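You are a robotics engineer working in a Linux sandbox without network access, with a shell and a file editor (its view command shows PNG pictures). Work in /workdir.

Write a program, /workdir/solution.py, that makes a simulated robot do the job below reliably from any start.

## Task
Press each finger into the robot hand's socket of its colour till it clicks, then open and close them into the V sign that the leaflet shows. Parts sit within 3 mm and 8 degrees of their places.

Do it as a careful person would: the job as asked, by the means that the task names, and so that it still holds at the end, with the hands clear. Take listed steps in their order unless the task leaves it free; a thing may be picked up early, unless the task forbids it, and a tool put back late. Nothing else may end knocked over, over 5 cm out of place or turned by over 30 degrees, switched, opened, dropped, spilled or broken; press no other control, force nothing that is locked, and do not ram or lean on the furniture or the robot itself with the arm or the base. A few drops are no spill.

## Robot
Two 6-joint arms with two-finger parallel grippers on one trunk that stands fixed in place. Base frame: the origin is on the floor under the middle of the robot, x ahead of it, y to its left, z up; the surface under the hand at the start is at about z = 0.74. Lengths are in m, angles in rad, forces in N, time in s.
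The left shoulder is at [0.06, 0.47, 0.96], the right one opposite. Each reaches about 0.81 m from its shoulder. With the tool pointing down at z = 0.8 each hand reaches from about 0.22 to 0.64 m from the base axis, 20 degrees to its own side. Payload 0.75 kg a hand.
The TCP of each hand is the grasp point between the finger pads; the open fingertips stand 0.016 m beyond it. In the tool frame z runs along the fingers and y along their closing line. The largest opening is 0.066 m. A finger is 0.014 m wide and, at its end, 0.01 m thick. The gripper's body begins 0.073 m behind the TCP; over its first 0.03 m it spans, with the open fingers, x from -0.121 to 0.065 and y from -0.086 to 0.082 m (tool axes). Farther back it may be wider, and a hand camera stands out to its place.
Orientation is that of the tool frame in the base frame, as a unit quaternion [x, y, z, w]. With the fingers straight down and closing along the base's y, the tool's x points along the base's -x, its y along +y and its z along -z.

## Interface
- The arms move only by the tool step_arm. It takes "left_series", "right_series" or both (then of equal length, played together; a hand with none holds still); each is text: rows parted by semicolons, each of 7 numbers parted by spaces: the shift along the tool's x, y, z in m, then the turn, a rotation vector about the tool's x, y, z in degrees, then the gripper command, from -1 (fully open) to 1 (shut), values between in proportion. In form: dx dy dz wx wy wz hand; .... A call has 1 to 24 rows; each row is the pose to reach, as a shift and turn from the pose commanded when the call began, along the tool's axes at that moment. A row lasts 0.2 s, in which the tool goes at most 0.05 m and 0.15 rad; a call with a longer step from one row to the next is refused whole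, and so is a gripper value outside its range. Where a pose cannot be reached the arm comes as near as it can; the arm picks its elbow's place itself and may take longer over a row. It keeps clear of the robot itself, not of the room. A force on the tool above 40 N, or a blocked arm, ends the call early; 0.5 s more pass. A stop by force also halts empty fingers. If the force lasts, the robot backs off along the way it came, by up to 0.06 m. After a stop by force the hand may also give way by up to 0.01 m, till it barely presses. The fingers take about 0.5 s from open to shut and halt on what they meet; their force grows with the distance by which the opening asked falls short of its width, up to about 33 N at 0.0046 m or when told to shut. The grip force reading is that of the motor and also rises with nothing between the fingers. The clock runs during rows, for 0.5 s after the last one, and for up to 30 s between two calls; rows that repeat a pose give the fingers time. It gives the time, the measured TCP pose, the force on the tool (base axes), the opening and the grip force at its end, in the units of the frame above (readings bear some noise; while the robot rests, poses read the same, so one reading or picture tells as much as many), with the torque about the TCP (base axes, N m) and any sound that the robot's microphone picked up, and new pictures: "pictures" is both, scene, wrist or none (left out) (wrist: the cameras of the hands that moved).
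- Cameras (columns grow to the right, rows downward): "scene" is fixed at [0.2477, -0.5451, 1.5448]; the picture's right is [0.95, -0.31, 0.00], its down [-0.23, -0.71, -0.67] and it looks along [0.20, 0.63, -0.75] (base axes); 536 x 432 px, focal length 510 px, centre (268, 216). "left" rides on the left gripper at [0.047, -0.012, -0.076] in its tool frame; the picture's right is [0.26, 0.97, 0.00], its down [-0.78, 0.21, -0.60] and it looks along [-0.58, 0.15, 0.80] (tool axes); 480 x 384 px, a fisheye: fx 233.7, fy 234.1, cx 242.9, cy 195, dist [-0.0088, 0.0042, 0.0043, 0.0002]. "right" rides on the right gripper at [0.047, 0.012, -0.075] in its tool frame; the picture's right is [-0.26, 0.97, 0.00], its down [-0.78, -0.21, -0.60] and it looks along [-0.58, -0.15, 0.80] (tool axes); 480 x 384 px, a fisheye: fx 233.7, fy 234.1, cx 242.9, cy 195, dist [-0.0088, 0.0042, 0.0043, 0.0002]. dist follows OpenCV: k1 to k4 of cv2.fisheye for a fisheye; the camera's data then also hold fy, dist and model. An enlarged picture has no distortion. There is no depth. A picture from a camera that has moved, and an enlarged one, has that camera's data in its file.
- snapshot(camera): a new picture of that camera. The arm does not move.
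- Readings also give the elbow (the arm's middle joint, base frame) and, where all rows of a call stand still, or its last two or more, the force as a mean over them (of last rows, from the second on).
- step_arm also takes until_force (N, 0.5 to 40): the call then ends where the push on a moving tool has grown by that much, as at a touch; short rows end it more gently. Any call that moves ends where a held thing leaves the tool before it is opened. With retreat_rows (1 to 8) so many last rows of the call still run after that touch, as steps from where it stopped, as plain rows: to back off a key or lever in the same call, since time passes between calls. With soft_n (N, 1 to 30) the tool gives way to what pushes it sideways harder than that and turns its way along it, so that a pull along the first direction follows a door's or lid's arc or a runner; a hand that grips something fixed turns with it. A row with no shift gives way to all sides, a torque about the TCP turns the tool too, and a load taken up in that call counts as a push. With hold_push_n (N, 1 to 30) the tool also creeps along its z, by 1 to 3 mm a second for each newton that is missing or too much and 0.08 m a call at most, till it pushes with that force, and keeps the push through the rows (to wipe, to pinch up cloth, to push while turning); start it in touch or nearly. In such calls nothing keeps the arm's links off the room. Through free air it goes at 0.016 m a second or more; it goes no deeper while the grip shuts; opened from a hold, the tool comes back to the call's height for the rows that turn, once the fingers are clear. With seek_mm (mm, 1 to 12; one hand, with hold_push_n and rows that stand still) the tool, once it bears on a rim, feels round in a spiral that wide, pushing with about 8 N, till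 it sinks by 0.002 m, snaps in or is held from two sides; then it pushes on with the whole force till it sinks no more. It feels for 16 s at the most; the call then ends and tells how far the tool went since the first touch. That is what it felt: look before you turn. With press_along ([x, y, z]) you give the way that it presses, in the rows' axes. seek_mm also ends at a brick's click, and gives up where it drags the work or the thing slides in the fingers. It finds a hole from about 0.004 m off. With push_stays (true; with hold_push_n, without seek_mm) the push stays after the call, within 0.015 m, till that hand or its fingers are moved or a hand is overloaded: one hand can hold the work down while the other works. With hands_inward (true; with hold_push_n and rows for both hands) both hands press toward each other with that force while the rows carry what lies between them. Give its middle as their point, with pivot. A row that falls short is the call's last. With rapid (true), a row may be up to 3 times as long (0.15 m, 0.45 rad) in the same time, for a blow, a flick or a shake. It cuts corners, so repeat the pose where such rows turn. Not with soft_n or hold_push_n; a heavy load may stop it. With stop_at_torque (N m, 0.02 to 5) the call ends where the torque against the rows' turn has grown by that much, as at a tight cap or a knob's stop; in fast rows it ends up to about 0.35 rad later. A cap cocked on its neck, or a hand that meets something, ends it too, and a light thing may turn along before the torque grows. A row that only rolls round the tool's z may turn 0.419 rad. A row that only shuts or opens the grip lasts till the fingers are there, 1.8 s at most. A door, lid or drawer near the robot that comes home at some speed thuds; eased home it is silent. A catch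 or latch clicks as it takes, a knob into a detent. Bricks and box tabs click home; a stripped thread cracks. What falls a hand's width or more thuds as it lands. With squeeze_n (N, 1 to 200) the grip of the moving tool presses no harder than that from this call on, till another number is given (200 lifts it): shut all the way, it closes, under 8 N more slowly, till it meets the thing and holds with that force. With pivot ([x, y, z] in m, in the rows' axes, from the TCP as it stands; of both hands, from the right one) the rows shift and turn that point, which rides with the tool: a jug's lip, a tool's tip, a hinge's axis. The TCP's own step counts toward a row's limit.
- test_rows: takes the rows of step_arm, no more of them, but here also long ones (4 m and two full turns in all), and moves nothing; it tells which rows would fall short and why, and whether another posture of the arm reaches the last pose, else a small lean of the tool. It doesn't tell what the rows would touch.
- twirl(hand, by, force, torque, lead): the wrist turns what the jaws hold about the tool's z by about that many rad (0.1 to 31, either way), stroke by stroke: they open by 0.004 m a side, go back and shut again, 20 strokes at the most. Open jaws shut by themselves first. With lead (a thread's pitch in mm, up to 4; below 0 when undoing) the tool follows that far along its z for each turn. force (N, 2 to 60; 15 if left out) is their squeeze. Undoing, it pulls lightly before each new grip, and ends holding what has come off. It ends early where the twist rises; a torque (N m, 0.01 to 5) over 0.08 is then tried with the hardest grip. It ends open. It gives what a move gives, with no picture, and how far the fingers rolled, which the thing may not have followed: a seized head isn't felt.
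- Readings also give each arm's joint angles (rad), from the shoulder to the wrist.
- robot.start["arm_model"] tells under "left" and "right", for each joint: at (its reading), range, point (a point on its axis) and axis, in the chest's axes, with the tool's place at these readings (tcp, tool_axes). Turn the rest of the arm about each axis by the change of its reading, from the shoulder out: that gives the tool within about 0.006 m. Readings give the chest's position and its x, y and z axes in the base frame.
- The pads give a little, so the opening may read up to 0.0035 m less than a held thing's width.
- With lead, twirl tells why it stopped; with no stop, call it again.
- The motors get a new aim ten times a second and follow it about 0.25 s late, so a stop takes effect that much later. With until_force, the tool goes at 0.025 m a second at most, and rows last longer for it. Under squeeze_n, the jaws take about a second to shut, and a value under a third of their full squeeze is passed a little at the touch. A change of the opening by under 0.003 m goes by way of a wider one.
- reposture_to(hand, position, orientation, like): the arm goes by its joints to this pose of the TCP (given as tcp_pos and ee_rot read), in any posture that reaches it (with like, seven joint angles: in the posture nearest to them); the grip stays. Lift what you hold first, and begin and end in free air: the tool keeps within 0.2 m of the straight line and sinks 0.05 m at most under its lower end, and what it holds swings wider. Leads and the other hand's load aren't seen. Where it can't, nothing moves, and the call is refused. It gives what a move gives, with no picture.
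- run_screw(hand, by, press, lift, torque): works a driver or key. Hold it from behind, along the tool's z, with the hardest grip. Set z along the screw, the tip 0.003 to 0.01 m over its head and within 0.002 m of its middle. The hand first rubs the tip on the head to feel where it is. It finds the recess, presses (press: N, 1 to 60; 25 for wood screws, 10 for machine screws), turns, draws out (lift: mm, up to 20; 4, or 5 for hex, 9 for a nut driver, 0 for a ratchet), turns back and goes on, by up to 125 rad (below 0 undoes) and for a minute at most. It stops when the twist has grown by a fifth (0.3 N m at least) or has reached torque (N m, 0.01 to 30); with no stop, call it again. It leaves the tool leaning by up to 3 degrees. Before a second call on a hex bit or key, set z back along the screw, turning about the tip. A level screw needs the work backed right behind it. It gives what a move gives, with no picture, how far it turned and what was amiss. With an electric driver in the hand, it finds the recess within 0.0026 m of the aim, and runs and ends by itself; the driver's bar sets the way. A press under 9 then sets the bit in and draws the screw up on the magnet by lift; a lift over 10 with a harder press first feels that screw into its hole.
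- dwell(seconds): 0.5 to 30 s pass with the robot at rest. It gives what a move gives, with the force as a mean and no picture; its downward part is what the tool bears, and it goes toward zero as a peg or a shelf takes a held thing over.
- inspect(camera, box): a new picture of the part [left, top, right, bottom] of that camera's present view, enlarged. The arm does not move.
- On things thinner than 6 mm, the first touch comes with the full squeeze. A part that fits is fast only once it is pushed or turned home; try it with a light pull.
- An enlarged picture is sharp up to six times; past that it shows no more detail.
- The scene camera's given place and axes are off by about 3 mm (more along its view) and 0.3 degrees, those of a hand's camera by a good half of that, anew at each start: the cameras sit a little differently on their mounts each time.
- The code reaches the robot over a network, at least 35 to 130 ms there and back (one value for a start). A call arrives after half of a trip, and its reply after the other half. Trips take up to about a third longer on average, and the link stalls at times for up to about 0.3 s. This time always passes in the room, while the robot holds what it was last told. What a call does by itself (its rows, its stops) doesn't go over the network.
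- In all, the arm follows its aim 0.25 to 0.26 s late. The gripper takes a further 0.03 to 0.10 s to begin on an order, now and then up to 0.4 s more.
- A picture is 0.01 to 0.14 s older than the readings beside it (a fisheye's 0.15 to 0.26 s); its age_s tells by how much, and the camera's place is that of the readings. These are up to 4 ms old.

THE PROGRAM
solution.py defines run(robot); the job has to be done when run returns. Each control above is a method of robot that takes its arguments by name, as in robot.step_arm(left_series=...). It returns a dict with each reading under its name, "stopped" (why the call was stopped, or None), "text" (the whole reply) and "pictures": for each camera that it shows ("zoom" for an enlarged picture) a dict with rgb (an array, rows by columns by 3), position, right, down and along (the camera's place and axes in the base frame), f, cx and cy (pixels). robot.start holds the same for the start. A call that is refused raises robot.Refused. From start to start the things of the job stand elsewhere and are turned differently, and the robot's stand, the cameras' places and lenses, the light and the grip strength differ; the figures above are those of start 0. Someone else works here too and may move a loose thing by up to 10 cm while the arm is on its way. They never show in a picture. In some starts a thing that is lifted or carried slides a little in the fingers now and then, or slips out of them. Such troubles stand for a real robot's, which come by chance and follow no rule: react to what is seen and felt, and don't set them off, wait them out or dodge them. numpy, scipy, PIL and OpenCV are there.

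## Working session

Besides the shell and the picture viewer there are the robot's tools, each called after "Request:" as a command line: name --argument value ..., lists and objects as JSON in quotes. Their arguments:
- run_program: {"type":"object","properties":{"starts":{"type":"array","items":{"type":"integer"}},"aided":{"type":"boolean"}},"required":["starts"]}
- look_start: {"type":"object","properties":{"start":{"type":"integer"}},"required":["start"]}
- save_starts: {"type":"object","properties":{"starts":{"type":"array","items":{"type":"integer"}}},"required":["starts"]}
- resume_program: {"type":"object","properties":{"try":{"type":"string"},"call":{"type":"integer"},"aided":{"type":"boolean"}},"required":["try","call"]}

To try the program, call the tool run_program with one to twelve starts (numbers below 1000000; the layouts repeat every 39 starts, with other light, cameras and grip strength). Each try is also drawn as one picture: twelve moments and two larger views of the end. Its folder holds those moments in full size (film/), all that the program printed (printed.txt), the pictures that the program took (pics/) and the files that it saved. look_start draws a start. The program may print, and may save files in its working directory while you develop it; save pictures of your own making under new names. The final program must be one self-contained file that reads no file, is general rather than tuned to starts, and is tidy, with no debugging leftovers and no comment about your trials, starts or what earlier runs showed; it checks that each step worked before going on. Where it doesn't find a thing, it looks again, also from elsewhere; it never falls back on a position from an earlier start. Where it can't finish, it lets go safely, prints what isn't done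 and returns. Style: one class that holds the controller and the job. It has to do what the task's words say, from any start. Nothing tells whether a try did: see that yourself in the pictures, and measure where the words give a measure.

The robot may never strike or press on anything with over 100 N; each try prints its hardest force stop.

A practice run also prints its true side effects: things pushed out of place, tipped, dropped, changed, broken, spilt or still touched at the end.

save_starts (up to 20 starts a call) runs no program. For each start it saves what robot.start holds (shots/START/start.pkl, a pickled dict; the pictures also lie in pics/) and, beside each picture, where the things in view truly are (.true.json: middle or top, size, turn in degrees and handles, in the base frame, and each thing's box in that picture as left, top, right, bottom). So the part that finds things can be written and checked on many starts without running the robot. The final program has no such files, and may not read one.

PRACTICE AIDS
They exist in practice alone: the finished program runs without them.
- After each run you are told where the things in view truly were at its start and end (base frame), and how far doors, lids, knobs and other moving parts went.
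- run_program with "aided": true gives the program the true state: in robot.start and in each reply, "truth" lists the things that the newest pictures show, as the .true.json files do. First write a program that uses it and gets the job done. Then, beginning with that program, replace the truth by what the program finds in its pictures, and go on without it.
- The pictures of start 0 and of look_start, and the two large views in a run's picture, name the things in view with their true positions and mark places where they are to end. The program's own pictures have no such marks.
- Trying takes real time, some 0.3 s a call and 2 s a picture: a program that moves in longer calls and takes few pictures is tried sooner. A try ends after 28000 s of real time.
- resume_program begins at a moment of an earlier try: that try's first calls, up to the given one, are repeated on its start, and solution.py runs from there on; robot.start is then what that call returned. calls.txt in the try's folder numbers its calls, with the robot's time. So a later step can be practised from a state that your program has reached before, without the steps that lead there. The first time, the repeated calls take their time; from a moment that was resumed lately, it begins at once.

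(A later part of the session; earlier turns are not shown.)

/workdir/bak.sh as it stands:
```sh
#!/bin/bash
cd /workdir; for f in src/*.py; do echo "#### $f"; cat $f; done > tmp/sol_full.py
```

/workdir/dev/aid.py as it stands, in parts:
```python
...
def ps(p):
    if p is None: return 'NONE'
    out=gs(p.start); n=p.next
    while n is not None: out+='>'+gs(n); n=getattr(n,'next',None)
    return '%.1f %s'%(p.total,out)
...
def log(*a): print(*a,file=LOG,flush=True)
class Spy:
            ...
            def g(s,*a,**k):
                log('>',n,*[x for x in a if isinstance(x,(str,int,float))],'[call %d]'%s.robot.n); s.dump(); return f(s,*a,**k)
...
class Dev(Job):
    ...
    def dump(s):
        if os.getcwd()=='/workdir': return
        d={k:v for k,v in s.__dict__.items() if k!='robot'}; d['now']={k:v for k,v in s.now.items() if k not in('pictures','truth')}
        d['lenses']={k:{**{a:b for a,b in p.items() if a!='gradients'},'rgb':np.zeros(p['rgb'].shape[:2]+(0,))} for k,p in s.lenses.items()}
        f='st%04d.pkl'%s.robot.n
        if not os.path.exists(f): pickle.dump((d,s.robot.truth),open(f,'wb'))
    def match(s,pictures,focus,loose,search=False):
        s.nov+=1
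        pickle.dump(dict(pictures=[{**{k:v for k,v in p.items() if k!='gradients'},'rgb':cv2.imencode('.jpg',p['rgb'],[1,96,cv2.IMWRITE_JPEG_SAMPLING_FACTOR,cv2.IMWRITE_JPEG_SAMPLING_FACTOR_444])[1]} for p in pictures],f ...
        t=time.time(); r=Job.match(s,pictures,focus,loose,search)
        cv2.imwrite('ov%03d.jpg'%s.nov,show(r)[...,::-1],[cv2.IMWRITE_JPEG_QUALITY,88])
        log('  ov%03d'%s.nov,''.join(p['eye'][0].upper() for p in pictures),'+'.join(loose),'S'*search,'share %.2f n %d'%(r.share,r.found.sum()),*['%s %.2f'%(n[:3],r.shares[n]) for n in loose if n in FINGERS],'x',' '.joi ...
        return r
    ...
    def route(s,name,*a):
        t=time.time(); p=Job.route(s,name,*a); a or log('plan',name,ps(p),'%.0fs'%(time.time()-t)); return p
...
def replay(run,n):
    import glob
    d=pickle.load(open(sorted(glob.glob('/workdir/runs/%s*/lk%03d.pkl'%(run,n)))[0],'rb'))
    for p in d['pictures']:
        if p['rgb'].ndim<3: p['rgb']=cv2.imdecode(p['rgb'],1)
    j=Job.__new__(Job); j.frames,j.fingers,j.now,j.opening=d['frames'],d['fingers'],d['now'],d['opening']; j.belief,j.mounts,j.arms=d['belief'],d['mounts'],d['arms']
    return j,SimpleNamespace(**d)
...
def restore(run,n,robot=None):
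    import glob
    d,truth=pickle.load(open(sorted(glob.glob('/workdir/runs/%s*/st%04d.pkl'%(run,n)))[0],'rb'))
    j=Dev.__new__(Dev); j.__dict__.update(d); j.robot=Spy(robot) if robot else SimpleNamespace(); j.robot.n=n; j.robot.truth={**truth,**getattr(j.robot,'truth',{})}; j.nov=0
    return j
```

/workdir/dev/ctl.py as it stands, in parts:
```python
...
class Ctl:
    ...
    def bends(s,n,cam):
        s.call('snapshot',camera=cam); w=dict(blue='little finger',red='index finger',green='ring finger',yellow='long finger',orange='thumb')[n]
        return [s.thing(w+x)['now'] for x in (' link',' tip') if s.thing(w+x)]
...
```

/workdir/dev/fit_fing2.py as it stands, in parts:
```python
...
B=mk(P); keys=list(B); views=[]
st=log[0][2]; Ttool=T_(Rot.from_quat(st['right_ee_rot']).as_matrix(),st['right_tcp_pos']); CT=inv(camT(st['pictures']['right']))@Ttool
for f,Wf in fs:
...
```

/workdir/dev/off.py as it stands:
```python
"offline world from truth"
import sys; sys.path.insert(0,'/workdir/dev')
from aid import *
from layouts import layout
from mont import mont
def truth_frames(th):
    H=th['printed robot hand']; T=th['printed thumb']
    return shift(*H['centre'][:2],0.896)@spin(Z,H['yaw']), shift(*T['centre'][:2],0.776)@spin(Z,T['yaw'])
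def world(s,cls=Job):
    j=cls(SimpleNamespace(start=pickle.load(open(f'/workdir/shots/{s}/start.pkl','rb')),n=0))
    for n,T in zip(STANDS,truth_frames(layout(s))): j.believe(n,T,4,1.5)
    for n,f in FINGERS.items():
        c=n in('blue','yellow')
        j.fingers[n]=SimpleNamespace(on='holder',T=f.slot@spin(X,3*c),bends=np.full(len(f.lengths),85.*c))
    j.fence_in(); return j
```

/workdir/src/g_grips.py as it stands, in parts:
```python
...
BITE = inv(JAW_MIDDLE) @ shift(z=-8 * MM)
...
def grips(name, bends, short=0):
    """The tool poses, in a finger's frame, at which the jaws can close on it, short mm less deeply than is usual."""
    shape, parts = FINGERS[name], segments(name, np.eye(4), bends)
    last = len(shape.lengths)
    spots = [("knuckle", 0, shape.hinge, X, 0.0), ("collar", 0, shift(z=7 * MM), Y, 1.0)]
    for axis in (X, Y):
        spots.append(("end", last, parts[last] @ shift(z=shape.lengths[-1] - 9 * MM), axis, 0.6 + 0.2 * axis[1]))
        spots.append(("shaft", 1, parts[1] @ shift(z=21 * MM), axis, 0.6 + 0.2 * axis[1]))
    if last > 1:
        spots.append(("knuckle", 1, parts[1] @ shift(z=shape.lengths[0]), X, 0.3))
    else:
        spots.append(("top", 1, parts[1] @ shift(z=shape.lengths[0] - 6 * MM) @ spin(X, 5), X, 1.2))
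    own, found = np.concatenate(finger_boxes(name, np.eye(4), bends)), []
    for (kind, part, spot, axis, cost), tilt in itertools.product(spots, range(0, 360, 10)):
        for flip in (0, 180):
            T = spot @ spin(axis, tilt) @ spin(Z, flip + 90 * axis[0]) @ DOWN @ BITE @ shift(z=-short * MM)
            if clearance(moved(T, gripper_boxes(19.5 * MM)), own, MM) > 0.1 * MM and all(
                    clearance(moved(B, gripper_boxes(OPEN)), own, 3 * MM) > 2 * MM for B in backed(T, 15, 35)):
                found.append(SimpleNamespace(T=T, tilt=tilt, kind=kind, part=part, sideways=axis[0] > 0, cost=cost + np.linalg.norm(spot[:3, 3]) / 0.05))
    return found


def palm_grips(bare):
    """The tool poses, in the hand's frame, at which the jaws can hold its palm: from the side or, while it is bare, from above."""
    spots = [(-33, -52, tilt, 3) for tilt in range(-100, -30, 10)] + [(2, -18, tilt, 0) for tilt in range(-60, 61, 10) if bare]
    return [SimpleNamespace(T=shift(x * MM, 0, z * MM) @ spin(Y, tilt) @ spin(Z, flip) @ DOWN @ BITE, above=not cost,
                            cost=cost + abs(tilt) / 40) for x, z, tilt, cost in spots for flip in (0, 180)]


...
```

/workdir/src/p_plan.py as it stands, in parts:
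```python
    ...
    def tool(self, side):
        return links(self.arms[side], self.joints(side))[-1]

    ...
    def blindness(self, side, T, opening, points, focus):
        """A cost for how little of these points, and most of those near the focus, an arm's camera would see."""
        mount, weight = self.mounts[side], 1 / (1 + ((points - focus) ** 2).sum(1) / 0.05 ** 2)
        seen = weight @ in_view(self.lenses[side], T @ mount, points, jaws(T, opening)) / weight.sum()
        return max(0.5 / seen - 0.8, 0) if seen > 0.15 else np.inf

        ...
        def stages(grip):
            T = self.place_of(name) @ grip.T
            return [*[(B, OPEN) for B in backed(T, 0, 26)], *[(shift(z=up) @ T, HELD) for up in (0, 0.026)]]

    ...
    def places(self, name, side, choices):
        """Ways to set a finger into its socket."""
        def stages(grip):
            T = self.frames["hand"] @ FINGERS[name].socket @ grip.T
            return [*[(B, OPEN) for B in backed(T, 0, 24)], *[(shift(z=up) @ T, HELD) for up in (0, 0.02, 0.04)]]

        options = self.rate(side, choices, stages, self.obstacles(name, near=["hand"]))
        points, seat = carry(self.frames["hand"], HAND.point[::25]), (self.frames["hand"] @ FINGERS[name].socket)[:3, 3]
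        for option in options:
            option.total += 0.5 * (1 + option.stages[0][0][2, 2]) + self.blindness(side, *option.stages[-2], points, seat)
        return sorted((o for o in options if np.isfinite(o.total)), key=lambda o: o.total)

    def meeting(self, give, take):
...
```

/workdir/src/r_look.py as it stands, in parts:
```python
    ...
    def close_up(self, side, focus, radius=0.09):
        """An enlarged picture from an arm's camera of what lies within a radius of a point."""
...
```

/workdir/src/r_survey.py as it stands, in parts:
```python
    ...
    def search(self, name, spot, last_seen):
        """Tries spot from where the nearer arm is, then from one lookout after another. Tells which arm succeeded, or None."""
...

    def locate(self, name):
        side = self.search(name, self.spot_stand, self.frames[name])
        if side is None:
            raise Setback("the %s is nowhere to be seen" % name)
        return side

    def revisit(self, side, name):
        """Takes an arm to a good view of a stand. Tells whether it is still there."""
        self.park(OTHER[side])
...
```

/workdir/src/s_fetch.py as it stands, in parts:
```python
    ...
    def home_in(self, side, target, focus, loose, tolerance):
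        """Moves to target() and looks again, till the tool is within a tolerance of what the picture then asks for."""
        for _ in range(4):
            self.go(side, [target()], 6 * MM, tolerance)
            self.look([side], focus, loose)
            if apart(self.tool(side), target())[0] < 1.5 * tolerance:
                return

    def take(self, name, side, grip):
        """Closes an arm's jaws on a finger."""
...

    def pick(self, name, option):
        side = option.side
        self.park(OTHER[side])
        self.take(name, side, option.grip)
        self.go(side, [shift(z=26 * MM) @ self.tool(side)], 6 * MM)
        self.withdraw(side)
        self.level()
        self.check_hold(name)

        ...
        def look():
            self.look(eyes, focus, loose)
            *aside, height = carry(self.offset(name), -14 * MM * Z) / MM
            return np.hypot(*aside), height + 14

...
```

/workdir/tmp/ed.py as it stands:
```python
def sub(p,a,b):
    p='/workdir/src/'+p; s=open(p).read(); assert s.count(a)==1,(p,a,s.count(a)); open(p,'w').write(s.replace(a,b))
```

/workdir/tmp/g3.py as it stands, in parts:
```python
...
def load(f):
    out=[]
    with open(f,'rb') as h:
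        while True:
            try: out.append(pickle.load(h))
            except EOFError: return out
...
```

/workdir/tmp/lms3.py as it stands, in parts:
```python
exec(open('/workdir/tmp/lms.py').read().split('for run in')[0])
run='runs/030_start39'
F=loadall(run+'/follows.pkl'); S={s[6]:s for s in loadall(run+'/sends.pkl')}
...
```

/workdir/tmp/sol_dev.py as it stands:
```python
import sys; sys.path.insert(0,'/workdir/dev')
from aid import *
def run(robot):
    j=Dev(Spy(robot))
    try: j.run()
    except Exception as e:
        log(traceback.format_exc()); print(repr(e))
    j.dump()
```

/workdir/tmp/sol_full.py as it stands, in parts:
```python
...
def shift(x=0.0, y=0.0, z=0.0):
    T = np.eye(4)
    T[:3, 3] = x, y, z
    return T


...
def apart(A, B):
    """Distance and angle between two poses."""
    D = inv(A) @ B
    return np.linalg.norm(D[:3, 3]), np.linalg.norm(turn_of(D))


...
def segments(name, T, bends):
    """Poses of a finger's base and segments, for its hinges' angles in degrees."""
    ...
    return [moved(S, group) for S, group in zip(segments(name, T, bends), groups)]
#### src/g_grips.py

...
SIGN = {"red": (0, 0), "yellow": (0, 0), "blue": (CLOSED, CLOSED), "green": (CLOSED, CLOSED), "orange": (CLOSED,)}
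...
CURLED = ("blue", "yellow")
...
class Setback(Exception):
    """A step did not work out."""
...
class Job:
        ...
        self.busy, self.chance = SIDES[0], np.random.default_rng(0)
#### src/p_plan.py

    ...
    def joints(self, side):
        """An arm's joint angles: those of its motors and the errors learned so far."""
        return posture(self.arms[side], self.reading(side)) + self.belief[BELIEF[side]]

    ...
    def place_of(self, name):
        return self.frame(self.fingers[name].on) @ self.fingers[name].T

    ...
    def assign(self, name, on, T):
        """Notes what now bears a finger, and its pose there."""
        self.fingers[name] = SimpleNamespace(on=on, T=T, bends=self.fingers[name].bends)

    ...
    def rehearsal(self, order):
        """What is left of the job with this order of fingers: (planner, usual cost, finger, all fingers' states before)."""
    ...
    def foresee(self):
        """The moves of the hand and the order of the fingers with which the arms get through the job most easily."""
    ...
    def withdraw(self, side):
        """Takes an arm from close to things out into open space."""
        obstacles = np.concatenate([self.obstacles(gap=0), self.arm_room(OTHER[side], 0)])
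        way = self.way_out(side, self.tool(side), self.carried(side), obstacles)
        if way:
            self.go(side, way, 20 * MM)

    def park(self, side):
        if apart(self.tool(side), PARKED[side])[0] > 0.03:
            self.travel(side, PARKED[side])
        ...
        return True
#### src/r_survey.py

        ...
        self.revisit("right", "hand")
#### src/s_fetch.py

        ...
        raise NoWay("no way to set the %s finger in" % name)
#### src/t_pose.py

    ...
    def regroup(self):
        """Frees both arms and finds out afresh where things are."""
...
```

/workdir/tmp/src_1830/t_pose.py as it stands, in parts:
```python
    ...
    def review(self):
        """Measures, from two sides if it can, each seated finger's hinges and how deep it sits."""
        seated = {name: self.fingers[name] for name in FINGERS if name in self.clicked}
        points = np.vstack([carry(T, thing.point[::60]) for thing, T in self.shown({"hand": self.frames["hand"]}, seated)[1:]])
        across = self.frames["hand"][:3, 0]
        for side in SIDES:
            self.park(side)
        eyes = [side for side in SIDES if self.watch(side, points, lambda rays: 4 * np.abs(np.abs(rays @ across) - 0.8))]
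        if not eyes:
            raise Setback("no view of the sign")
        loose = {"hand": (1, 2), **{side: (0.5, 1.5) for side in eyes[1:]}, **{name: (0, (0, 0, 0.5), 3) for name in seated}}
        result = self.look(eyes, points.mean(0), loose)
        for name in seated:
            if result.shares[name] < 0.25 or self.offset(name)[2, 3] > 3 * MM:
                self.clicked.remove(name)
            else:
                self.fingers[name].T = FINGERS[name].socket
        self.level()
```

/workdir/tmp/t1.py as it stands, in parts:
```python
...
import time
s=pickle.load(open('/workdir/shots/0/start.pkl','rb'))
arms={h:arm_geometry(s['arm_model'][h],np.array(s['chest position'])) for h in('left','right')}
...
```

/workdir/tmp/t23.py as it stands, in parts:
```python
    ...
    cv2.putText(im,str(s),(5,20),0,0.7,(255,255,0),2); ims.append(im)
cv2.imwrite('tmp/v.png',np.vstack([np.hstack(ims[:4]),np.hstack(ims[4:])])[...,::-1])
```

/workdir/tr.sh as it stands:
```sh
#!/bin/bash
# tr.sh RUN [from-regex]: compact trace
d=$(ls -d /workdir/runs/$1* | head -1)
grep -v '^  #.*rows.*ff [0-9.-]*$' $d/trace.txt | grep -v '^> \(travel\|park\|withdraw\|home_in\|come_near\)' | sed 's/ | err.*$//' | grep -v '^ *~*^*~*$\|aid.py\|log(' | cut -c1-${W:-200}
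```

```bash
cd /workdir; cat tmp/t21.py; cp -r src tmp/src_2120; python - <<'E'
import sys; sys.path.insert(0,'tmp')
from ed import sub
sub('g_grips.py','''spots = [("knuckle", 0, shape.hinge, X, 0.0),''','''spots = [("knuckle", 0, shape.hinge @ shift(z=2.5 * MM), X, 0.0),''')
sub('g_grips.py','''def palm_grips(bare):''','''def by_the_tip(name, bends, T):
    """Whether the jaws at T hold a curled finger by its tip, so that its hinges would give way when it is pressed in."""
    tip = segments(name, np.eye(4), bends)[-1] @ shift(z=FINGERS[name].lengths[-1])
    return bends[-1] > 45 and apart(tip, T @ inv(BITE))[0] < 20 * MM


def palm_grips(bare):''')
sub('p_plan.py','''            option.total += 0.5 * (1 + option.stages[0][0][2, 2]) + self.blindness(side, *option.stages[-2], points, seat)
''','''            option.total += 0.5 * (1 + option.stages[0][0][2, 2]) + self.blindness(side, *option.stages[-2], points, seat)
            option.total += 4 * by_the_tip(name, self.fingers[name].bends, option.grip.T)
''')
sub('s_fetch.py','''        """Moves to target() and looks again, till the tool is within a tolerance of what the picture then asks for."""
        for _ in range(4):
            self.go(side, [target()], 6 * MM, tolerance)
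            self.look([side], focus, loose)
            if apart(self.tool(side), target())[0] < 1.5 * tolerance:
                return
''','''        """Moves to target() and looks again, till the tool is as close to what the picture then asks for as friction allows."""
        for allowed in tolerance * np.array([1, 1.3, 1.7, 2.1, 2.5, 3]):
            self.go(side, [target()], 6 * MM, allowed)
            self.look([side], focus, loose)
            log('       home %.1f of %.1f'%(apart(self.tool(side), target())[0]*1000,allowed*1000))
            if apart(self.tool(side), target())[0] < allowed + tolerance / 2:
                return
        raise Setback("the %s arm doesn't settle on its mark" % side)
''')
sub('t_pose.py','''{name: (0, (0, 0, 0.5), 3) for name in seated}''','''{name: (0, (0, 0, 0.5), 5) for name in seated}''')
E
cat > tmp/t30.py <<'E'
import sys; sys.path.insert(0,'/workdir/dev')
from aid import *
for n in FINGERS:
    b=tuple(np.full(len(FINGERS[n].lengths),85.*(n in CURLED)))
    from collections import Counter
    G=grips(n,b); print(n,Counter((g.kind,g.part,g.sideways,bool(by_the_tip(n,np.array(b),g.T))) for g in G))
E
python tmp/t30.py
```

```text
import sys; sys.path.insert(0,'/workdir/dev')
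from off import *
import resource
for s in eval(sys.argv[1]):
    j=world(s); t=time.time(); print('start',s,flush=True)
    b=j.foresee(); print('=> %d total %.1f %.0fs mem %d'%(s,b.total,time.time()-t,resource.getrusage(0).ru_maxrss/1000),flush=True)
blue Counter({('knuckle', 1, np.True_, False): 52, ('end', 2, np.True_, True): 50, ('shaft', 1, np.True_, False): 48, ('end', 2, np.False_, True): 42, ('knuckle', 0, np.True_, False): 38})
red Counter({('shaft', 1, np.False_, False): 72, ('collar', 0, np.False_, False): 60, ('end', 2, np.False_, False): 59, ('end', 2, np.True_, False): 58, ('knuckle', 1, np.True_, False): 54, ('shaft', 1, np.True_, False): 50, ('knuckle', 0, np.True_, False): 6})
orange Counter({('knuckle', 0, np.True_, False): 72, ('collar', 0, np.False_, False): 72, ('shaft', 1, np.True_, False): 72, ('shaft', 1, np.False_, False): 72, ('end', 1, np.True_, False): 62, ('end', 1, np.False_, False): 62, ('top', 1, np.True_, False): 62})
green Counter({('shaft', 1, np.False_, False): 72, ('collar', 0, np.False_, False): 59, ('end', 2, np.True_, False): 58, ('end', 2, np.False_, False): 58, ('knuckle', 1, np.True_, False): 54, ('shaft', 1, np.True_, False): 50, ('knuckle', 0, np.True_, False): 38})
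yellow Counter({('knuckle', 1, np.True_, False): 56, ('end', 2, np.True_, True): 54, ('shaft', 1, np.True_, False): 50, ('end', 2, np.False_, True): 50, ('knuckle', 0, np.True_, False): 38, ('shaft', 1, np.False_, False): 6})
```

```bash
cd /workdir; python - <<'E'
import sys; sys.path.insert(0,'tmp')
from ed import sub
sub('s_fetch.py','''    def pick(self, name, option):
        side = option.side
        self.park(OTHER[side])
        self.take(name, side, option.grip)
        self.go(side, [shift(z=26 * MM) @ self.tool(side)], 6 * MM)
        self.withdraw(side)
''','''    def stuck(self, name):
        """Whether the holder has come up with a finger that was just lifted."""
        rest, slot, held = self.frames["holder"], FINGERS[name].slot, self.place_of(name)
        picture, results = self.close_up(self.fingers[name].on, held[:3, 3]), []
        for self.frames["holder"] in rest, held @ inv(slot):
            results.append(self.match([picture], held[:3, 3], {"holder": (3, 4)}, True))
        self.frames["holder"], best = rest, max(results, key=lambda result: result.score)
        log('       stuck?', [round(r.score,1) for r in results], 'share %.2f out %.1f'%(best.share, 1000*apart(best.frames["holder"] @ slot, held)[0]))
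        return best.share > SURE and apart(best.frames["holder"] @ slot, held)[0] < 10 * MM

    def pick(self, name, option):
        side, before = option.side, self.fingers[name]
        self.park(OTHER[side])
        self.take(name, side, option.grip)
        start = self.tool(side)
        self.go(side, [shift(z=26 * MM) @ start], 6 * MM, 4 * MM)
        if before.on == "holder" and self.stuck(name):
            self.go(side, [start], 4 * MM)
            self.assign(name, "holder", before.T)
            raise Setback("the %s finger sticks in the holder" % name)
        self.withdraw(side)
''')
E
cp solution.py tmp/sol_dev.py
cat > solution.py <<'E'
import sys; sys.path.insert(0,'/workdir/dev')
from aid import *
def run(robot):
    j=restore('030_start39',89,robot); j.now=robot.start
    j.lenses=pickle.load(open('/workdir/shots/0/start.pkl','rb'))['pictures'] if False else j.lenses
    side,name='right','blue'
    try:
        s=j.stuck(name); log('STUCK',s); print('stuck',s)
        if s:
            start=shift(z=-0.02)@j.tool(side)
            j.go(side,[start],4*MM); j.assign(name,'holder',FINGERS[name].slot)
            j.shunned.append((side,j.joints(side)))
            j.regroup()
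            plan=j.route(name); j.pick(name,plan.start)
    except Exception as e:
        log(traceback.format_exc()); print(repr(e))
E
head -5 runs/030_start39/calls.txt; sed -n 86,92p runs/030_start39/calls.txt | cut -c1-150; ls runs/030_start39/st00[89]*
```

```text
1 3.7 s step_arm
2 4.7 s step_arm
3 4.8 s snapshot
4 17.6 s inspect
5 21.6 s snapshot
86 245.0 s step_arm
87 245.1 s inspect
88 246.6 s step_arm
89 248.5 s step_arm
90 249.7 s step_arm
91 249.8 s inspect
92 258.5 s step_arm
runs/030_start39/st0089.pkl
runs/030_start39/st0090.pkl
runs/030_start39/st0091.pkl
runs/030_start39/st0094.pkl
runs/030_start39/st0095.pkl
runs/030_start39/st0096.pkl
```

Request:
resume_program --try "030_start39" --call 89 --aided true

```text
start 39: the program ran to its end; ended at 248 s after 1 calls; force stops 0; side effects: wh little is still touched; wh little link1 is still touched; picture: runs/031_start39/film.png
truly, at the start (base frame, m): printed robot hand middle [0.438, 0.141, 0.818], turned -3.0 degrees; printed index finger middle [0.45, -0.131, 0.78], turned -56.0 degrees; printed long finger middle [0.526, -0.245, 0.78], turned -56.0 degrees; printed ring finger middle [0.501, -0.207, 0.78], turned -56.0 degrees; printed little finger middle [0.423, -0.093, 0.78], turned -56.0 degrees; printed thumb middle [0.475, -0.169, 0.78], turned -56.0 degrees; index finger tip middle [0.456, -0.14, 0.85], turned to 0.0 degrees (shut 0.0, open 95.0); index finger link middle [0.452, -0.134, 0.814], turned to 0.0 degrees (shut 0.0, open 95.0); ring finger tip middle [0.497, -0.201, 0.852], turned to 0.0 degrees (shut 0.0, open 95.0); little finger link middle [0.409, -0.102, 0.795], turned to 85.0 degrees (shut 0.0, open 95.0); thumb tip middle [0.475, -0.169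, 0.82], turned to 0.0 degrees (shut 0.0, open 95.0); little finger tip middle [0.394, -0.114, 0.782], turned to 85.0 degrees (shut 0.0, open 95.0); ring finger link middle [0.5, -0.205, 0.814], turned to 0.0 degrees (shut 0.0, open 95.0); green plug middle [0.341, 0.335, 0.746], turned 180.0 degrees; yellow plug middle [0.431, 0.327, 0.746], turned 180.0 degrees; finger holder middle [0.482, -0.164, 0.758], turned -56.0 degrees
truly, at the end (base frame, m): printed robot hand middle [0.409, 0.138, 0.818], turned -77.0 degrees; printed index finger middle [0.451, -0.132, 0.78], turned -56.0 degrees; printed long finger middle [0.527, -0.247, 0.78], turned -56.0 degrees; printed ring finger middle [0.502, -0.208, 0.78], turned -56.0 degrees; printed little finger middle [0.424, -0.092, 0.808], turned -57.0 degrees; printed thumb middle [0.477, -0.17, 0.78], turned -57.0 degrees; little finger link middle [0.409, -0.101, 0.823], turned to 85.2 degrees (shut 0.0, open 95.0); little finger tip middle [0.395, -0.113, 0.811], turned to 85.0 degrees (shut 0.0, open 95.0); index finger link middle [0.454, -0.135, 0.814], turned to 0.0 degrees (shut 0.0, open 95.0); index finger tip middle [0.458, -0.142, 0.85], turned to 0.0 degrees (shut 0.0, open 95.0); thumb tip middle [0.477, -0.17, 0.82], turned to 0.0 degrees (shut 0.0, open 95.0); finger holder middle [0.483, -0.165, 0.758], turned -56.0 degrees; ring finger tip middle [0.498, -0.202, 0.852], turned to 0.0 degrees (shut 0.0, open 95.0); ring finger link middle [0.5, -0.206, 0.814], turned to 0.0 degrees (shut 0.0, open 95.0); long finger link middle [0.507, -0.259, 0.795], turned to 85.1 degrees (shut 0.0, open 95.0); long finger tip middle [0.488, -0.275, 0.777], turned to 85.0 degrees (shut 0.0, open 95.0)
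truly, parts that move: index finger tip turns from 0 (shut) to 95 (open) degrees: 0 at the start, 0 to 0 on the way, 0 at the end; index finger link turns from 0 (shut) to 95 (open) degrees: 0 at the start, 0 to 0 on the way, 0 at the end; ring finger tip turns from 0 (shut) to 95 (open) degrees: 0 at the start, 0 to 0 on the way, 0 at the end; little finger link turns from 0 (shut) to 95 (open) degrees: 85 at the start, 85 to 85.2 on the way, 85.2 at the end; thumb tip turns from 0 (shut) to 95 (open) degrees: 0 at the start, 0 to 0 on the way, 0 at the end; little finger tip turns from 0 (shut) to 95 (open) degrees: 85 at the start, 85 to 85 on the way, 85 at the end; ring finger link turns from 0 (shut) to 95 (open) degrees: 0 at the start, 0 to 0 on the way, 0 at the end; long finger link turns from 0 (shut) to 95 (open) degrees: 85 at the start, 85 to 85.1 on the way, 85.1 at the end
stuck False
```

```bash
cd /workdir; cp solution.py tmp/sol_resume.py; cp tmp/sol_dev.py solution.py; cat solution.py; cat runs/031_start39/trace.txt | cut -c1-200; echo; sed -n 157,185p runs/030_start39/trace.txt | cut -c1-220; diff -r src tmp/src_2120 | head -80
```

```text
import sys; sys.path.insert(0,'/workdir/dev')
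from aid import *
def run(robot):
    j=Dev(Spy(robot))
    try: j.run()
    except Exception as e:
        log(traceback.format_exc()); print(repr(e))
    j.dump()
  ov001 R holder S share 0.84 n 809 x -0.6 -0.2 -0.5 1.8 -0.5 -0.3 | err 0.3 0.3 0.1 0.3 0.3 0.4 1.2s
  ov002 R holder S share 0.69 n 678 x 3.9 5.0 0.3 -3.3 1.6 -13.5 | err 0.4 0.3 0.1 0.3 0.3 0.8 0.6s
       stuck? [np.float64(26.0), np.float64(18.2)] share 0.84 out 28.8
STUCK False

  #88 t=247 R rows 2 p [ 0.4228 -0.0823  0.7961] F [-0.6, 0.1, 4.5] w 19.1 ff 27.1
  #89 t=248 R rows 6 p [ 0.4223 -0.0829  0.8161] F [0.5, -0.2, -8.7] w 18.8 ff 26.9
> withdraw right [call 89]
  #90 t=250 R rows 3 p [ 0.4201 -0.0811  0.8352] F [-0.6, 0.1, -9.8] w 18.9 ff 27.3
> check_hold blue [call 90]
  ov032 R blue S share 0.62 n 396 blu 0.61 x 0.8 0.9 0.4 -0.2 0.4 0.5 0.1 0.0 | err 1.0 1.1 0.3 0.2 0.1 0.4 1.3 0.8 0.6s
  ov033 R blue S share 0.65 n 419 blu 0.65 x 2.6 -0.8 0.5 0.6 0.5 -0.6 0.6 0.1 | err 0.7 1.2 0.3 0.2 0.1 0.4 1.6 1.3 1.0s
       blue right bends [86.8 84.1] true [85.1, 85.0]
plan blue 3.5 Rheld>Le2x51 1s
> pass_on blue [call 91]
> park left [call 91]
> travel right [call 91]
  #92 t=258 R rows 21 p [ 0.4495 -0.0763  0.9918] F [4.5, 8.0, 0.2] w 18.8 ff 26.5
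  #93 t=263 R rows 21 p [ 0.389  -0.0162  0.9756] F [2.9, 7.8, -1.5] w 18.8 ff 27.0 heard: thud, thud, thud
  #94 t=266 R rows 9 p [ 0.3376 -0.0257  0.9595] F [1.3, 7.4, -2.6] w 18.8 ff 27.4
> check_hold blue [call 94]
  ov034 R blue S share 0.62 n 354 blu 0.61 x -0.1 -1.7 -0.1 0.3 -0.0 1.5 -0.6 -0.1 | err 0.7 1.2 0.3 0.2 0.2 0.5 1.4 0.8 1.1s
  ov035 R blue S share 0.66 n 387 blu 0.65 x 2.6 -0.4 0.1 0.0 0.2 0.1 -0.0 0.1 | err 0.7 1.2 0.2 0.2 0.1 0.4 1.7 1.4 0.9s
       blue right bends [86.2 84. ] true [84.9, 85.0]
> take blue left [call 95]
  #96 t=269 L rows 2 p [0.3075 0.4381 1.1028] F [2.6, -0.9, 1.5] w 28.5 ff 0.1
> come_near left right [call 96]
> travel left [call 96]
  #97 t=275 L rows 21 p [0.4161 0.218  1.0732] F [-5.8, 3.6, -3.1] w 28.5 ff 0.0
  #98 t=279 L rows 15 p [0.3842 0.0133 1.0232] F [-6.1, 7.6, -2.2] w 28.5 ff 0.0
  ov036 L right S share 0.77 n 457 x 2.6 1.8 1.2 -1.2 -1.4 -3.1 | err 0.5 0.6 0.4 0.3 0.2 0.7 1.3s
  #100 t=282 L rows 4 p [0.3821 0.0021 1.0146] F [-6.5, 8.2, -3.1] w 28.5 ff 0.1
  ov037 L right  share 0.70 n 528 x -1.2 0.2 0.9 0.3 0.2 -0.3 | err 0.4 0.5 0.3 0.3 0.1 0.5 0.3s
  ov038 L right S share 0.75 n 578 x -1.7 -0.6 0.5 0.1 0.3 0.1 | err 0.5 0.5 0.3 0.3 0.1 0.6 0.6s
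diff -r src/g_grips.py tmp/src_2120/g_grips.py
22c22
<     spots = [("knuckle", 0, shape.hinge @ shift(z=2.5 * MM), X, 0.0), ("collar", 0, shift(z=7 * MM), Y, 1.0)]
---
>     spots = [("knuckle", 0, shape.hinge, X, 0.0), ("collar", 0, shift(z=7 * MM), Y, 1.0)]
38,43d37
< 
< 
< def by_the_tip(name, bends, T):
<     """Whether the jaws at T hold a curled finger by its tip, so that its hinges would give way when it is pressed in."""
<     tip = segments(name, np.eye(4), bends)[-1] @ shift(z=FINGERS[name].lengths[-1])
<     return bends[-1] > 45 and apart(tip, T @ inv(BITE))[0] < 20 * MM
diff -r src/p_plan.py tmp/src_2120/p_plan.py
183d182
<             option.total += 4 * by_the_tip(name, self.fingers[name].bends, option.grip.T)
diff -r src/s_fetch.py tmp/src_2120/s_fetch.py
22,24c22,24
<         """Moves to target() and looks again, till the tool is as close to what the picture then asks for as friction allows."""
<         for allowed in tolerance * np.array([1, 1.3, 1.7, 2.1, 2.5, 3]):
<             self.go(side, [target()], 6 * MM, allowed)
---
>         """Moves to target() and looks again, till the tool is within a tolerance of what the picture then asks for."""
>         for _ in range(4):
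>             self.go(side, [target()], 6 * MM, tolerance)
26,27c26
<             log('       home %.1f of %.1f'%(apart(self.tool(side), target())[0]*1000,allowed*1000))
<             if apart(self.tool(side), target())[0] < allowed + tolerance / 2:
---
>             if apart(self.tool(side), target())[0] < 1.5 * tolerance:
29d27
<         raise Setback("the %s arm doesn't settle on its mark" % side)
56,65d53
<     def stuck(self, name):
<         """Whether the holder has come up with a finger that was just lifted."""
<         rest, slot, held = self.frames["holder"], FINGERS[name].slot, self.place_of(name)
<         picture, results = self.close_up(self.fingers[name].on, held[:3, 3]), []
<         for self.frames["holder"] in rest, held @ inv(slot):
<             results.append(self.match([picture], held[:3, 3], {"holder": (3, 4)}, True))
<         self.frames["holder"], best = rest, max(results, key=lambda result: result.score)
<         log('       stuck?', [round(r.score,1) for r in results], 'share %.2f out %.1f'%(best.share, 1000*apart(best.frames["holder"] @ slot, held)[0]))
<         return best.share > SURE and apart(best.frames["holder"] @ slot, held)[0] < 10 * MM
< 
67c55
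<         side, before = option.side, self.fingers[name]
---
>         side = option.side
70,75c58
<         start = self.tool(side)
<         self.go(side, [shift(z=26 * MM) @ start], 6 * MM, 4 * MM)
<         if before.on == "holder" and self.stuck(name):
<             self.go(side, [start], 4 * MM)
<             self.assign(name, "holder", before.T)
<             raise Setback("the %s finger sticks in the holder" % name)
---
>         self.go(side, [shift(z=26 * MM) @ self.tool(side)], 6 * MM)
diff -r src/t_pose.py tmp/src_2120/t_pose.py
68c68
<         loose = {"hand": (1, 2), **{side: (0.5, 1.5) for side in eyes[1:]}, **{name: (0, (0, 0, 0.5), 5) for name in seated}}
---
>         loose = {"hand": (1, 2), **{side: (0.5, 1.5) for side in eyes[1:]}, **{name: (0, (0, 0, 0.5), 3) for name in seated}}
```

```bash
cd /workdir; python - <<'E'
import sys; sys.path.insert(0,'dev')
from aid import *
for n in (31,32,34):
    j,d=replay('030_start39',n)
    print(n,{k:(v.get('centre'),v.get('yaw')) for k,v in d.truth.items() if k in('finger holder','printed little finger','printed index finger','printed long finger')}, d.now['right_tcp_pos'])
ims=[cv2.resize(cv2.imread(f),(500,500)) for f in ('runs/030_start39/ov031.jpg','runs/030_start39/ov032.jpg','runs/031_start39/ov001.jpg')]
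cv2.imwrite('tmp/v.png',np.hstack(ims))
E
ls runs/030_start39/pics | sed -n 1,60p | tr '\n' ' '
```

```text
31 {'printed index finger': ([0.45, -0.131, 0.78], -56.0), 'printed long finger': ([0.526, -0.245, 0.78], -56.0), 'printed little finger': ([0.423, -0.093, 0.78], -56.0), 'finger holder': ([0.482, -0.164, 0.758], -56.0)} [0.4234, -0.083, 0.7961]
32 {'printed index finger': ([0.447, -0.132, 0.811], -56.0), 'printed long finger': ([0.522, -0.245, 0.791], -56.0), 'printed little finger': ([0.421, -0.092, 0.819], -56.0), 'finger holder': ([0.477, -0.162, 0.782], -56.0)} [0.4201, -0.0811, 0.8352]
34 {'printed index finger': ([-0.152, -0.924, 0.071], -106.0), 'printed long finger': ([0.526, -0.137, 0.751], -107.0), 'printed little finger': ([0.368, -0.038, 0.951], 115.0), 'finger holder': ([0.489, -0.08, 0.758], 24.0)} [0.3376, -0.0257, 0.9595]
000_left.json 000_left.png 000_right.json 000_right.png 000_scene.json 000_scene.png 003_left.json 003_left.png 004_zoom.json 004_zoom.png 006_right.json 006_right.png 007_zoom.json 007_zoom.png 014_zoom.json 014_zoom.png 025_zoom.json 025_zoom.png 035_zoom.json 035_zoom.png 037_zoom.json 037_zoom.png 039_zoom.json 039_zoom.png 042_zoom.json 042_zoom.png 045_zoom.json 045_zoom.png 061_zoom.json 061_zoom.png 070_zoom.json 070_zoom.png 072_zoom.json 072_zoom.png 074_zoom.json 074_zoom.png 075_zoom.json 075_zoom.png 080_zoom.json 080_zoom.png 085_zoom.json 085_zoom.png 090_zoom.json 090_zoom.png 096_zoom.json 096_zoom.png 101_zoom.json 101_zoom.png 106_zoom.json 106_zoom.png 111_zoom.json 111_zoom.png 116_zoom.json 116_zoom.png 121_zoom.json 121_zoom.png 123_zoom.json 123_zoom.png 125_zoom.json 125_zoom.png 
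```

View /workdir/tmp/v.png

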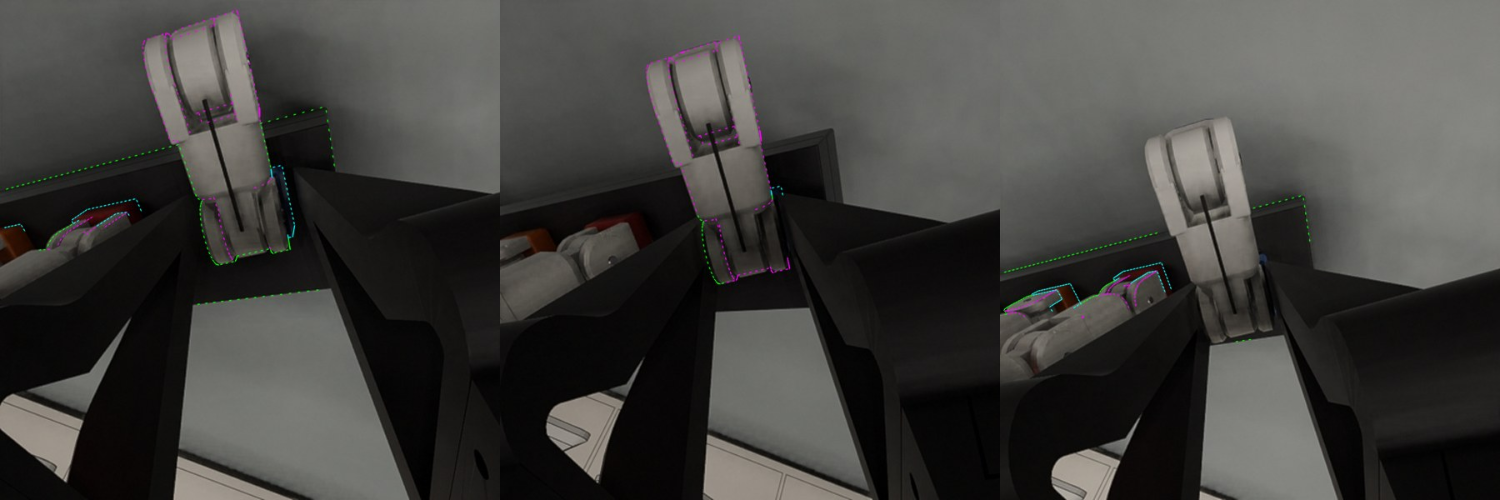

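```bash
cd /workdir; cat > tmp/t31.py <<'E'
import sys; sys.path.insert(0,'/workdir/dev')
from aid import *
j,d=replay('030_start39',32)
j31,d31=replay('030_start39',31)
r=j31.match(d31.pictures,d31.focus,d31.loose); j.frames=dict(j.frames); j.frames['holder']=r.frames['holder']
j.close_up=lambda *a: d.pictures[0]
print(j.stuck('blue'))
E
OMP_NUM_THREADS=1 python tmp/t31.py
```

```text
       stuck? [np.float64(14.0), np.float64(19.1)] share 0.67 out 3.9
True
```

```bash
cd /workdir; python - <<'E'
import sys; sys.path.insert(0,'tmp')
from ed import sub
sub('r_survey.py','''    def locate(self, name):
        side = self.search(name, self.spot_stand, self.frames[name])
        if side is None:
            raise''','''    def locate(self, name):
        """Searches for a stand. If it has vanished during the work, its loose fingers are no longer expected on it."""
        side = self.search(name, self.spot_stand, self.frames[name])
        if side is None:
            for finger, f in self.fingers.items():
                if self.ground and f.on == name and finger not in self.clicked:
                    self.assign(finger, "nowhere", self.place_of(finger))
            raise''')
E
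./bak.sh; cat > tmp/t32.py <<'E'
import sys; sys.path.insert(0,'/workdir/dev')
from off import *
import aid
aid.log=lambda *a:None
for s in eval(sys.argv[1]):
    j=world(s); t=time.time()
    b=j.foresee(); dt=time.time()-t
    if b.stops: j.frames['hand']=b.stops[-1]
    out=[]
    for pl,us,n,j.fingers in j.rehearsal(b.order)[:5]:
        if n in CURLED: out.append(n[:2]+' '+ps(j.route(n)))
    print('=> %d total %.1f slides %d %.0fs'%(s,b.total,len(b.stops),dt),b.order[0],*out,flush=True)
E
export OMP_NUM_THREADS=1 OPENBLAS_NUM_THREADS=1; (timeout 570 python tmp/t32.py "range(0,39,2)" > tmp/o1.txt 2>&1 &) ; timeout 570 python tmp/t32.py "range(1,39,2)" > tmp/o2.txt 2>&1; grep -h '=>' tmp/o1.txt tmp/o2.txt; tail -3 tmp/o1.txt
```

```text
=> 0 total 6.0 slides 1 414s blue bl 3.3 Rk1x55 ye 7.3 Rk1x5>Lk0x-90>Rk1x45
=> 2 total 2.0 slides 0 36s blue bl 5.0 Rk1x15>Lk0x-70 ye 6.0 Rk1x15>Lk0x-70
=> 4 total 3.4 slides 0 41s blue bl 2.7 Rk1x15 ye 3.2 Rk1x-5
=> 6 total 2.5 slides 0 42s blue bl 2.8 Rk0x-20 ye 5.4 Rk1x5>Lk0x-70
=> 8 total 0.1 slides 0 20s blue bl 3.5 Lk1x5 ye 5.2 Rk1x15
=> 1 total 2.9 slides 0 29s blue bl 3.9 Rk1x65 ye 4.2 Rk1x45
=> 3 total 0.5 slides 0 19s blue bl 4.2 Lk1x35 ye 2.6 Rk1x35
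=> 5 total 3.6 slides 1 88s blue bl 3.4 Lk1x35 ye 5.0 Rk1x55>Lk0x-20
=> 7 total 3.1 slides 0 31s blue bl 3.6 Lk1x25 ye 9.5 Rk1x5>Lk0x-90>Rk1x115>Lk0x10
=> 9 total 4.6 slides 0 38s blue bl 2.2 Lk0x0 ye 9.1 Rk1x15>Lk0x-90>Rk1x85>Lk0x0
=> 11 total 3.2 slides 0 37s blue bl 2.0 Lk0x0 ye 4.7 Rk1x45>Lk0x-30
=> 13 total 4.2 slides 1 67s blue bl 2.3 Lk1x15 ye 5.6 Rk1x55>Lk0x-20
=> 15 total 7.5 slides 2 110s blue bl 2.8 Rk0x40 ye 5.0 Rk1x15
=> 4 total 3.4 slides 0 41s blue bl 2.7 Rk1x15 ye 3.2 Rk1x-5
=> 6 total 2.5 slides 0 42s blue bl 2.8 Rk0x-20 ye 5.4 Rk1x5>Lk0x-70
=> 8 total 0.1 slides 0 20s blue bl 3.5 Lk1x5 ye 5.2 Rk1x15
```

```bash
cd /workdir; python - <<'E'
import sys; sys.path.insert(0,'tmp')
from ed import sub
sub('p_plan.py','''option.total += 4 * by_the_tip(name, self.fingers[name].bends, option.grip.T)''','''option.total += (4 if any(SIGN[name]) else 2) * by_the_tip(name, self.fingers[name].bends, option.grip.T)''')
E
./bak.sh; export OMP_NUM_THREADS=1 OPENBLAS_NUM_THREADS=1; (timeout 1700 python tmp/t32.py "[0,7,9]+list(range(10,39,4))+[12,16,20]" > tmp/o1.txt 2>&1 &) ; timeout 1700 python tmp/t32.py "list(range(17,39,2))+[24,28,32,36]" > tmp/o2.txt 2>&1; sleep 5; while pgrep -f t32.py >/dev/null; do sleep 5; done; grep -h '=>' tmp/o1.txt tmp/o2.txt
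```

```text
Still running in the background as job /tmp/bash_jobs.1000/084adba8930d (pid 3801).
```

```bash
cd /workdir; grep -h '=>' tmp/o1.txt tmp/o2.txt; pgrep -f t32.py
```

```text
=> 0 total 5.4 slides 1 180s blue bl 5.4 Rk0x0>Lk1x65 ye 7.6 Rk1x5>Le2x80
=> 7 total 3.1 slides 0 31s blue bl 3.6 Lk1x25 ye 9.5 Rk1x5>Lk0x-90>Rk1x115>Lk0x10
=> 9 total 3.3 slides 0 29s blue bl 2.2 Lk0x0 ye 7.8 Rk1x5>Le2x70
=> 10 total 5.6 slides 0 39s blue bl 2.0 Rk0x-10 ye 5.7 Rk1x5>Lk0x-70
=> 14 total 0.8 slides 0 14s blue bl 1.9 Rk1x25 ye 2.8 Rk1x25
=> 18 total 6.1 slides 1 127s blue bl 2.8 Rk0x20 ye 2.6 Rk1x5
=> 22 total 0.2 slides 0 18s blue bl 2.6 Rk1x15 ye 2.4 Rk1x25
=> 26 total 1.9 slides 0 29s blue bl 2.2 Rk1x35 ye 3.0 Rk1x45
=> 30 total 6.0 slides 1 342s blue bl 4.6 Rk0x0>Lk1x75 ye 8.2 Rk1x-5>Le2x80
=> 34 total 2.2 slides 0 31s blue bl 3.1 Lk1x25 ye 8.7 Rk1x25>Lk0x-90>Rk1x85>Lk0x0
=> 38 total 9.5 slides 3 80s blue bl 2.4 Rk1x25 ye 3.6 Rk1x25
=> 12 total 3.9 slides 1 25s blue bl 2.3 Lk1x15 ye 3.3 Lk1x25
=> 16 total 4.7 slides 1 161s blue bl 1.7 Lk0x0 ye 6.3 Rk1x25>Lk0x-50
=> 20 total 0.3 slides 0 17s blue bl 2.8 Rk0x30 ye 5.0 Rk1x15
=> 17 total 5.7 slides 1 197s blue bl 4.9 Rk1x65>Lk0x-10 ye 7.4 Rk1x15>Le2x80
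=> 19 total 5.2 slides 1 71s blue bl 2.1 Lk1x35 ye 7.9 Rk1x-5>Le2x80
=> 21 total 0.4 slides 0 20s blue bl 2.6 Lk1x15 ye 6.1 Rk1x45>Lk0x-10
=> 23 total 1.7 slides 0 31s blue bl 2.1 Lk1x25 ye 8.2 Rk1x-5>Le2x80
=> 25 total 3.4 slides 1 111s blue bl 2.5 Lk1x25 ye 5.4 Rk1x55>Lk0x-20
=> 27 total 3.5 slides 1 58s blue bl 4.4 Rk1x65>Lk0x-10 ye 5.7 Rk1x55
=> 29 total 1.9 slides 0 23s blue bl 1.9 Rk1x25 ye 3.1 Rk1x25
=> 31 total 3.5 slides 1 75s blue bl 2.9 Lk1x35 ye 6.0 Rk1x45>Lk0x-10
=> 33 total 1.1 slides 0 26s blue bl 2.8 Lk1x15 ye 4.1 Rk1x55>Lk0x-20
=> 35 total 0.2 slides 0 18s blue bl 3.9 Lk1x25 ye 6.4 Rk1x45>Lk0x-10
=> 37 total 0.8 slides 0 19s blue bl 2.2 Lk1x15 ye 5.8 Lk1x35
=> 24 total 4.3 slides 1 48s blue bl 3.4 Lk0x10 ye 4.6 Rk1x5>Lk0x-70
=> 28 total 0.5 slides 0 37s blue bl 3.0 Rk1x15 ye 3.5 Rk1x15
=> 32 total 6.0 slides 1 101s blue bl 4.1 Rk0x-20>Lk1x45 ye 8.1 Rk0x-60>Lk1x45
3823
3825
```

```bash
cd /workdir; pkill -f t32.py; for d in runs/02[3-9]* runs/030*; do f=$d/trace.txt; [ -f $f ] && grep -H '^plan \(blue\|yellow\) [0-9.]* .*e2[xy][-0-9]* ' $f | grep -v held | cut -c1-120; done; echo; W=190 ./tr.sh 030_start69 | awk '/^plan yellow/{p=1} p{print} /^plan green/{exit}' | grep -v 'ov[0-9]\|toolerr\|learnt' | tail -60
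```

```text
runs/030_start39/trace.txt:plan blue 5.3 Rk0x-10>Le2x50 2s
runs/030_start39/trace.txt:plan yellow 6.4 Rk1x-5>Le2x80 2s
runs/030_start56/trace.txt:plan yellow 5.4 Rk1x15>Le2x80 1s
runs/030_start69/trace.txt:plan blue 5.2 Rk0x-10>Le2x50 1s
runs/030_start69/trace.txt:plan yellow 6.5 Rk1x-5>Le2x80 1s

       yellow right bends [86.1 84. ] true [87.2, 85.0]
> take yellow left [call 181]
       yellow right bends [86.  84.2] true [87.2, 85.0]
       yellow right bends [86.2 84.2] true [87.2, 85.0]
       yellow right bends [86.1 84.3] true [87.2, 85.0]
       yellow right bends [85.4 85. ] true [87.2, 85.0]
       yellow right bends [85.1 86.8] true [87.2, 85.0]
       yellow right bends [84.9 87. ] true [87.2, 85.0]
> let_go right [call 215]
> check_hold yellow [call 218]
       yellow left bends [84.9 87.1] true [87.2, 85.0]
plan yellow 1.7 Lheld 0s
> set_in yellow [call 219]
> check_hold yellow [call 228]
       yellow left bends [84.9 87.1] true [87.2, 85.1]
       yellow left bends [85.1 87.1] true [87.2, 85.1] seat ([-0.7  1.5 39.8] mm, [-0.1 -0.6 -0.5] deg) peg [-0.5  1.4 25.8] T [-3.  4. 39.]
       yellow left bends [85.2 87.1] true [87.2, 85.2] seat ([ 1.1 -0.3 29.8] mm, [-0.2 -0.4 -0.3] deg) peg [ 1.2 -0.3 15.8] T [-1.  3. 29.]
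> watch right [call 232]
       yellow left bends [88.3 84.3] true [87.2, 85.3] seat ([ 2.3  0.8 29.2] mm, [-3.3 -0.3 -0.6] deg) peg [ 2.3  0.  15.2] T [ 1.  2. 29.]
       yellow left bends [88.3 84. ] true [87.2, 85.4] seat ([ 0.1  0.  21.5] mm, [ 0.1 -0.4  0. ] deg) peg [0.2 0.  7.5] T [-1. -0. 21.]
       yellow left bends [88.3 83.9] true [87.2, 85.4] seat ([ 0.6 -0.1 17.8] mm, [-0.   0.2  0.1] deg) peg [ 0.6 -0.1  3.8] T [ 0. -0. 17.]
       yellow left bends [88.3 83.9] true [87.2, 85.5] seat ([ 0.2  0.4 11.8] mm, [-0.1 -0.1  0.1] deg) peg [ 0.2  0.4 -2.2] T [-1.  1. 11.]
       yellow left bends [88.3 84. ] true [87.3, 85.6] seat ([-0.4  0.3  6. ] mm, [-0.4  0.3  0.1] deg) peg [-0.5  0.2 -8. ] T [-2.  1.  6.]
> press yellow [call 254]
       yellow left bends [88.4 84. ] true [95.0, 66.2] seat ([  2.   -3.  -13.8] mm, [ 1.  -0.7 -0.3] deg) peg [  2.2  -2.8 -27.8] T [-0. -5.  1.]
SETBACK Traceback (most recent call last):
  File "SOL", line 1706, in set_in
    return self.press(name, look)
  File "SOL", line 1728, in press
    raise Setback("the %s finger didn't click" % name)
aid.Setback: the yellow finger didn't click
> regroup [call 267]
> take_stock hand [call 270]
> revisit right hand [call 270]
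> recognise right hand [call 275]
> take_stock holder [call 276]
> revisit right holder [call 276]
> recognise right holder [call 277]
> foresee [call 281]
   better 0.8 cost 0.0 slides 0 [0.4  0.14] -85 yellow red gr 0.6
foresee 0.7819844235037241 ['yellow', 'blue', 'green', 'red', 'orange'] []
plan yellow 4.6 Lheld 1s
> set_in yellow [call 281]
> check_hold yellow [call 291]
       yellow left bends [89.9 78.6] true [94.9, 75.3]
       yellow left bends [90.  78.6] true [94.9, 75.3] seat ([-1.3  2.7 44.9] mm, [2.5 0.8 0.4] deg) peg [-1.5  3.3 30.9] T [-3.  2. 45.]
       yellow left bends [90.1 78.5] true [94.9, 75.3] seat ([-0.4  0.2 28.2] mm, [-0.4  0.1  0.3] deg) peg [-0.5  0.1 14.2] T [-1. -0. 27.]
> watch right [call 295]
       yellow left bends [94.5 77. ] true [94.9, 75.5] seat ([ 0.2 -1.6 25.6] mm, [-4.1  0.1 -0.2] deg) peg [ 0.1 -2.6 11.6] T [-1. -0. 25.]
       yellow left bends [94.9 76.5] true [94.9, 75.5] seat ([-0.8  0.3 19.7] mm, [-0.3 -0.2 -0.4] deg) peg [-0.7  0.2  5.7] T [-2. -0. 19.]
       yellow left bends [94.7 76.6] true [94.9, 75.6] seat ([ 1.5  0.2 16.6] mm, [-0.5 -0.1 -0.7] deg) peg [1.5 0.1 2.6] T [ 0. -0. 17.]
       yellow left bends [94.7 76.6] true [94.9, 75.6] seat ([ 0.6  0.  15.2] mm, [-0.1 -0.1 -0.1] deg) peg [ 0.6 -0.   1.2] T [-1. -0. 15.]
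       yellow left bends [94.8 76.6] true [95.0, 75.7] seat ([0.2 0.2 9.7] mm, [-0.  -0.2 -0.2] deg) peg [ 0.2  0.2 -4.3] T [-1. -0. 10.]
       yellow left bends [94.8 76.5] true [95.0, 75.9] seat ([0.3 0.3 4. ] mm, [0.  0.8 0. ] deg) peg [  0.1   0.3 -10. ] T [-1. -0.  4.]
> press yellow [call 318]
  #321 t=739 L rows 3 p [0.3448 0.1365 0.8791] F [-4.0, 5.4, 8.1] w 16.4 ff 29.7 heard: snap
       yellow left bends [94.9 76.6] true [95.0, 76.7] seat ([0.4 0.1 0.5] mm, [-0.1  0.8  0.2] deg) peg [  0.2   0.1 -13.5] T [-1. -0.  0.]
> release yellow [call 323]
> let_go left [call 324]
plan green 7.1 Re2x10>Lk1x80 4s
```

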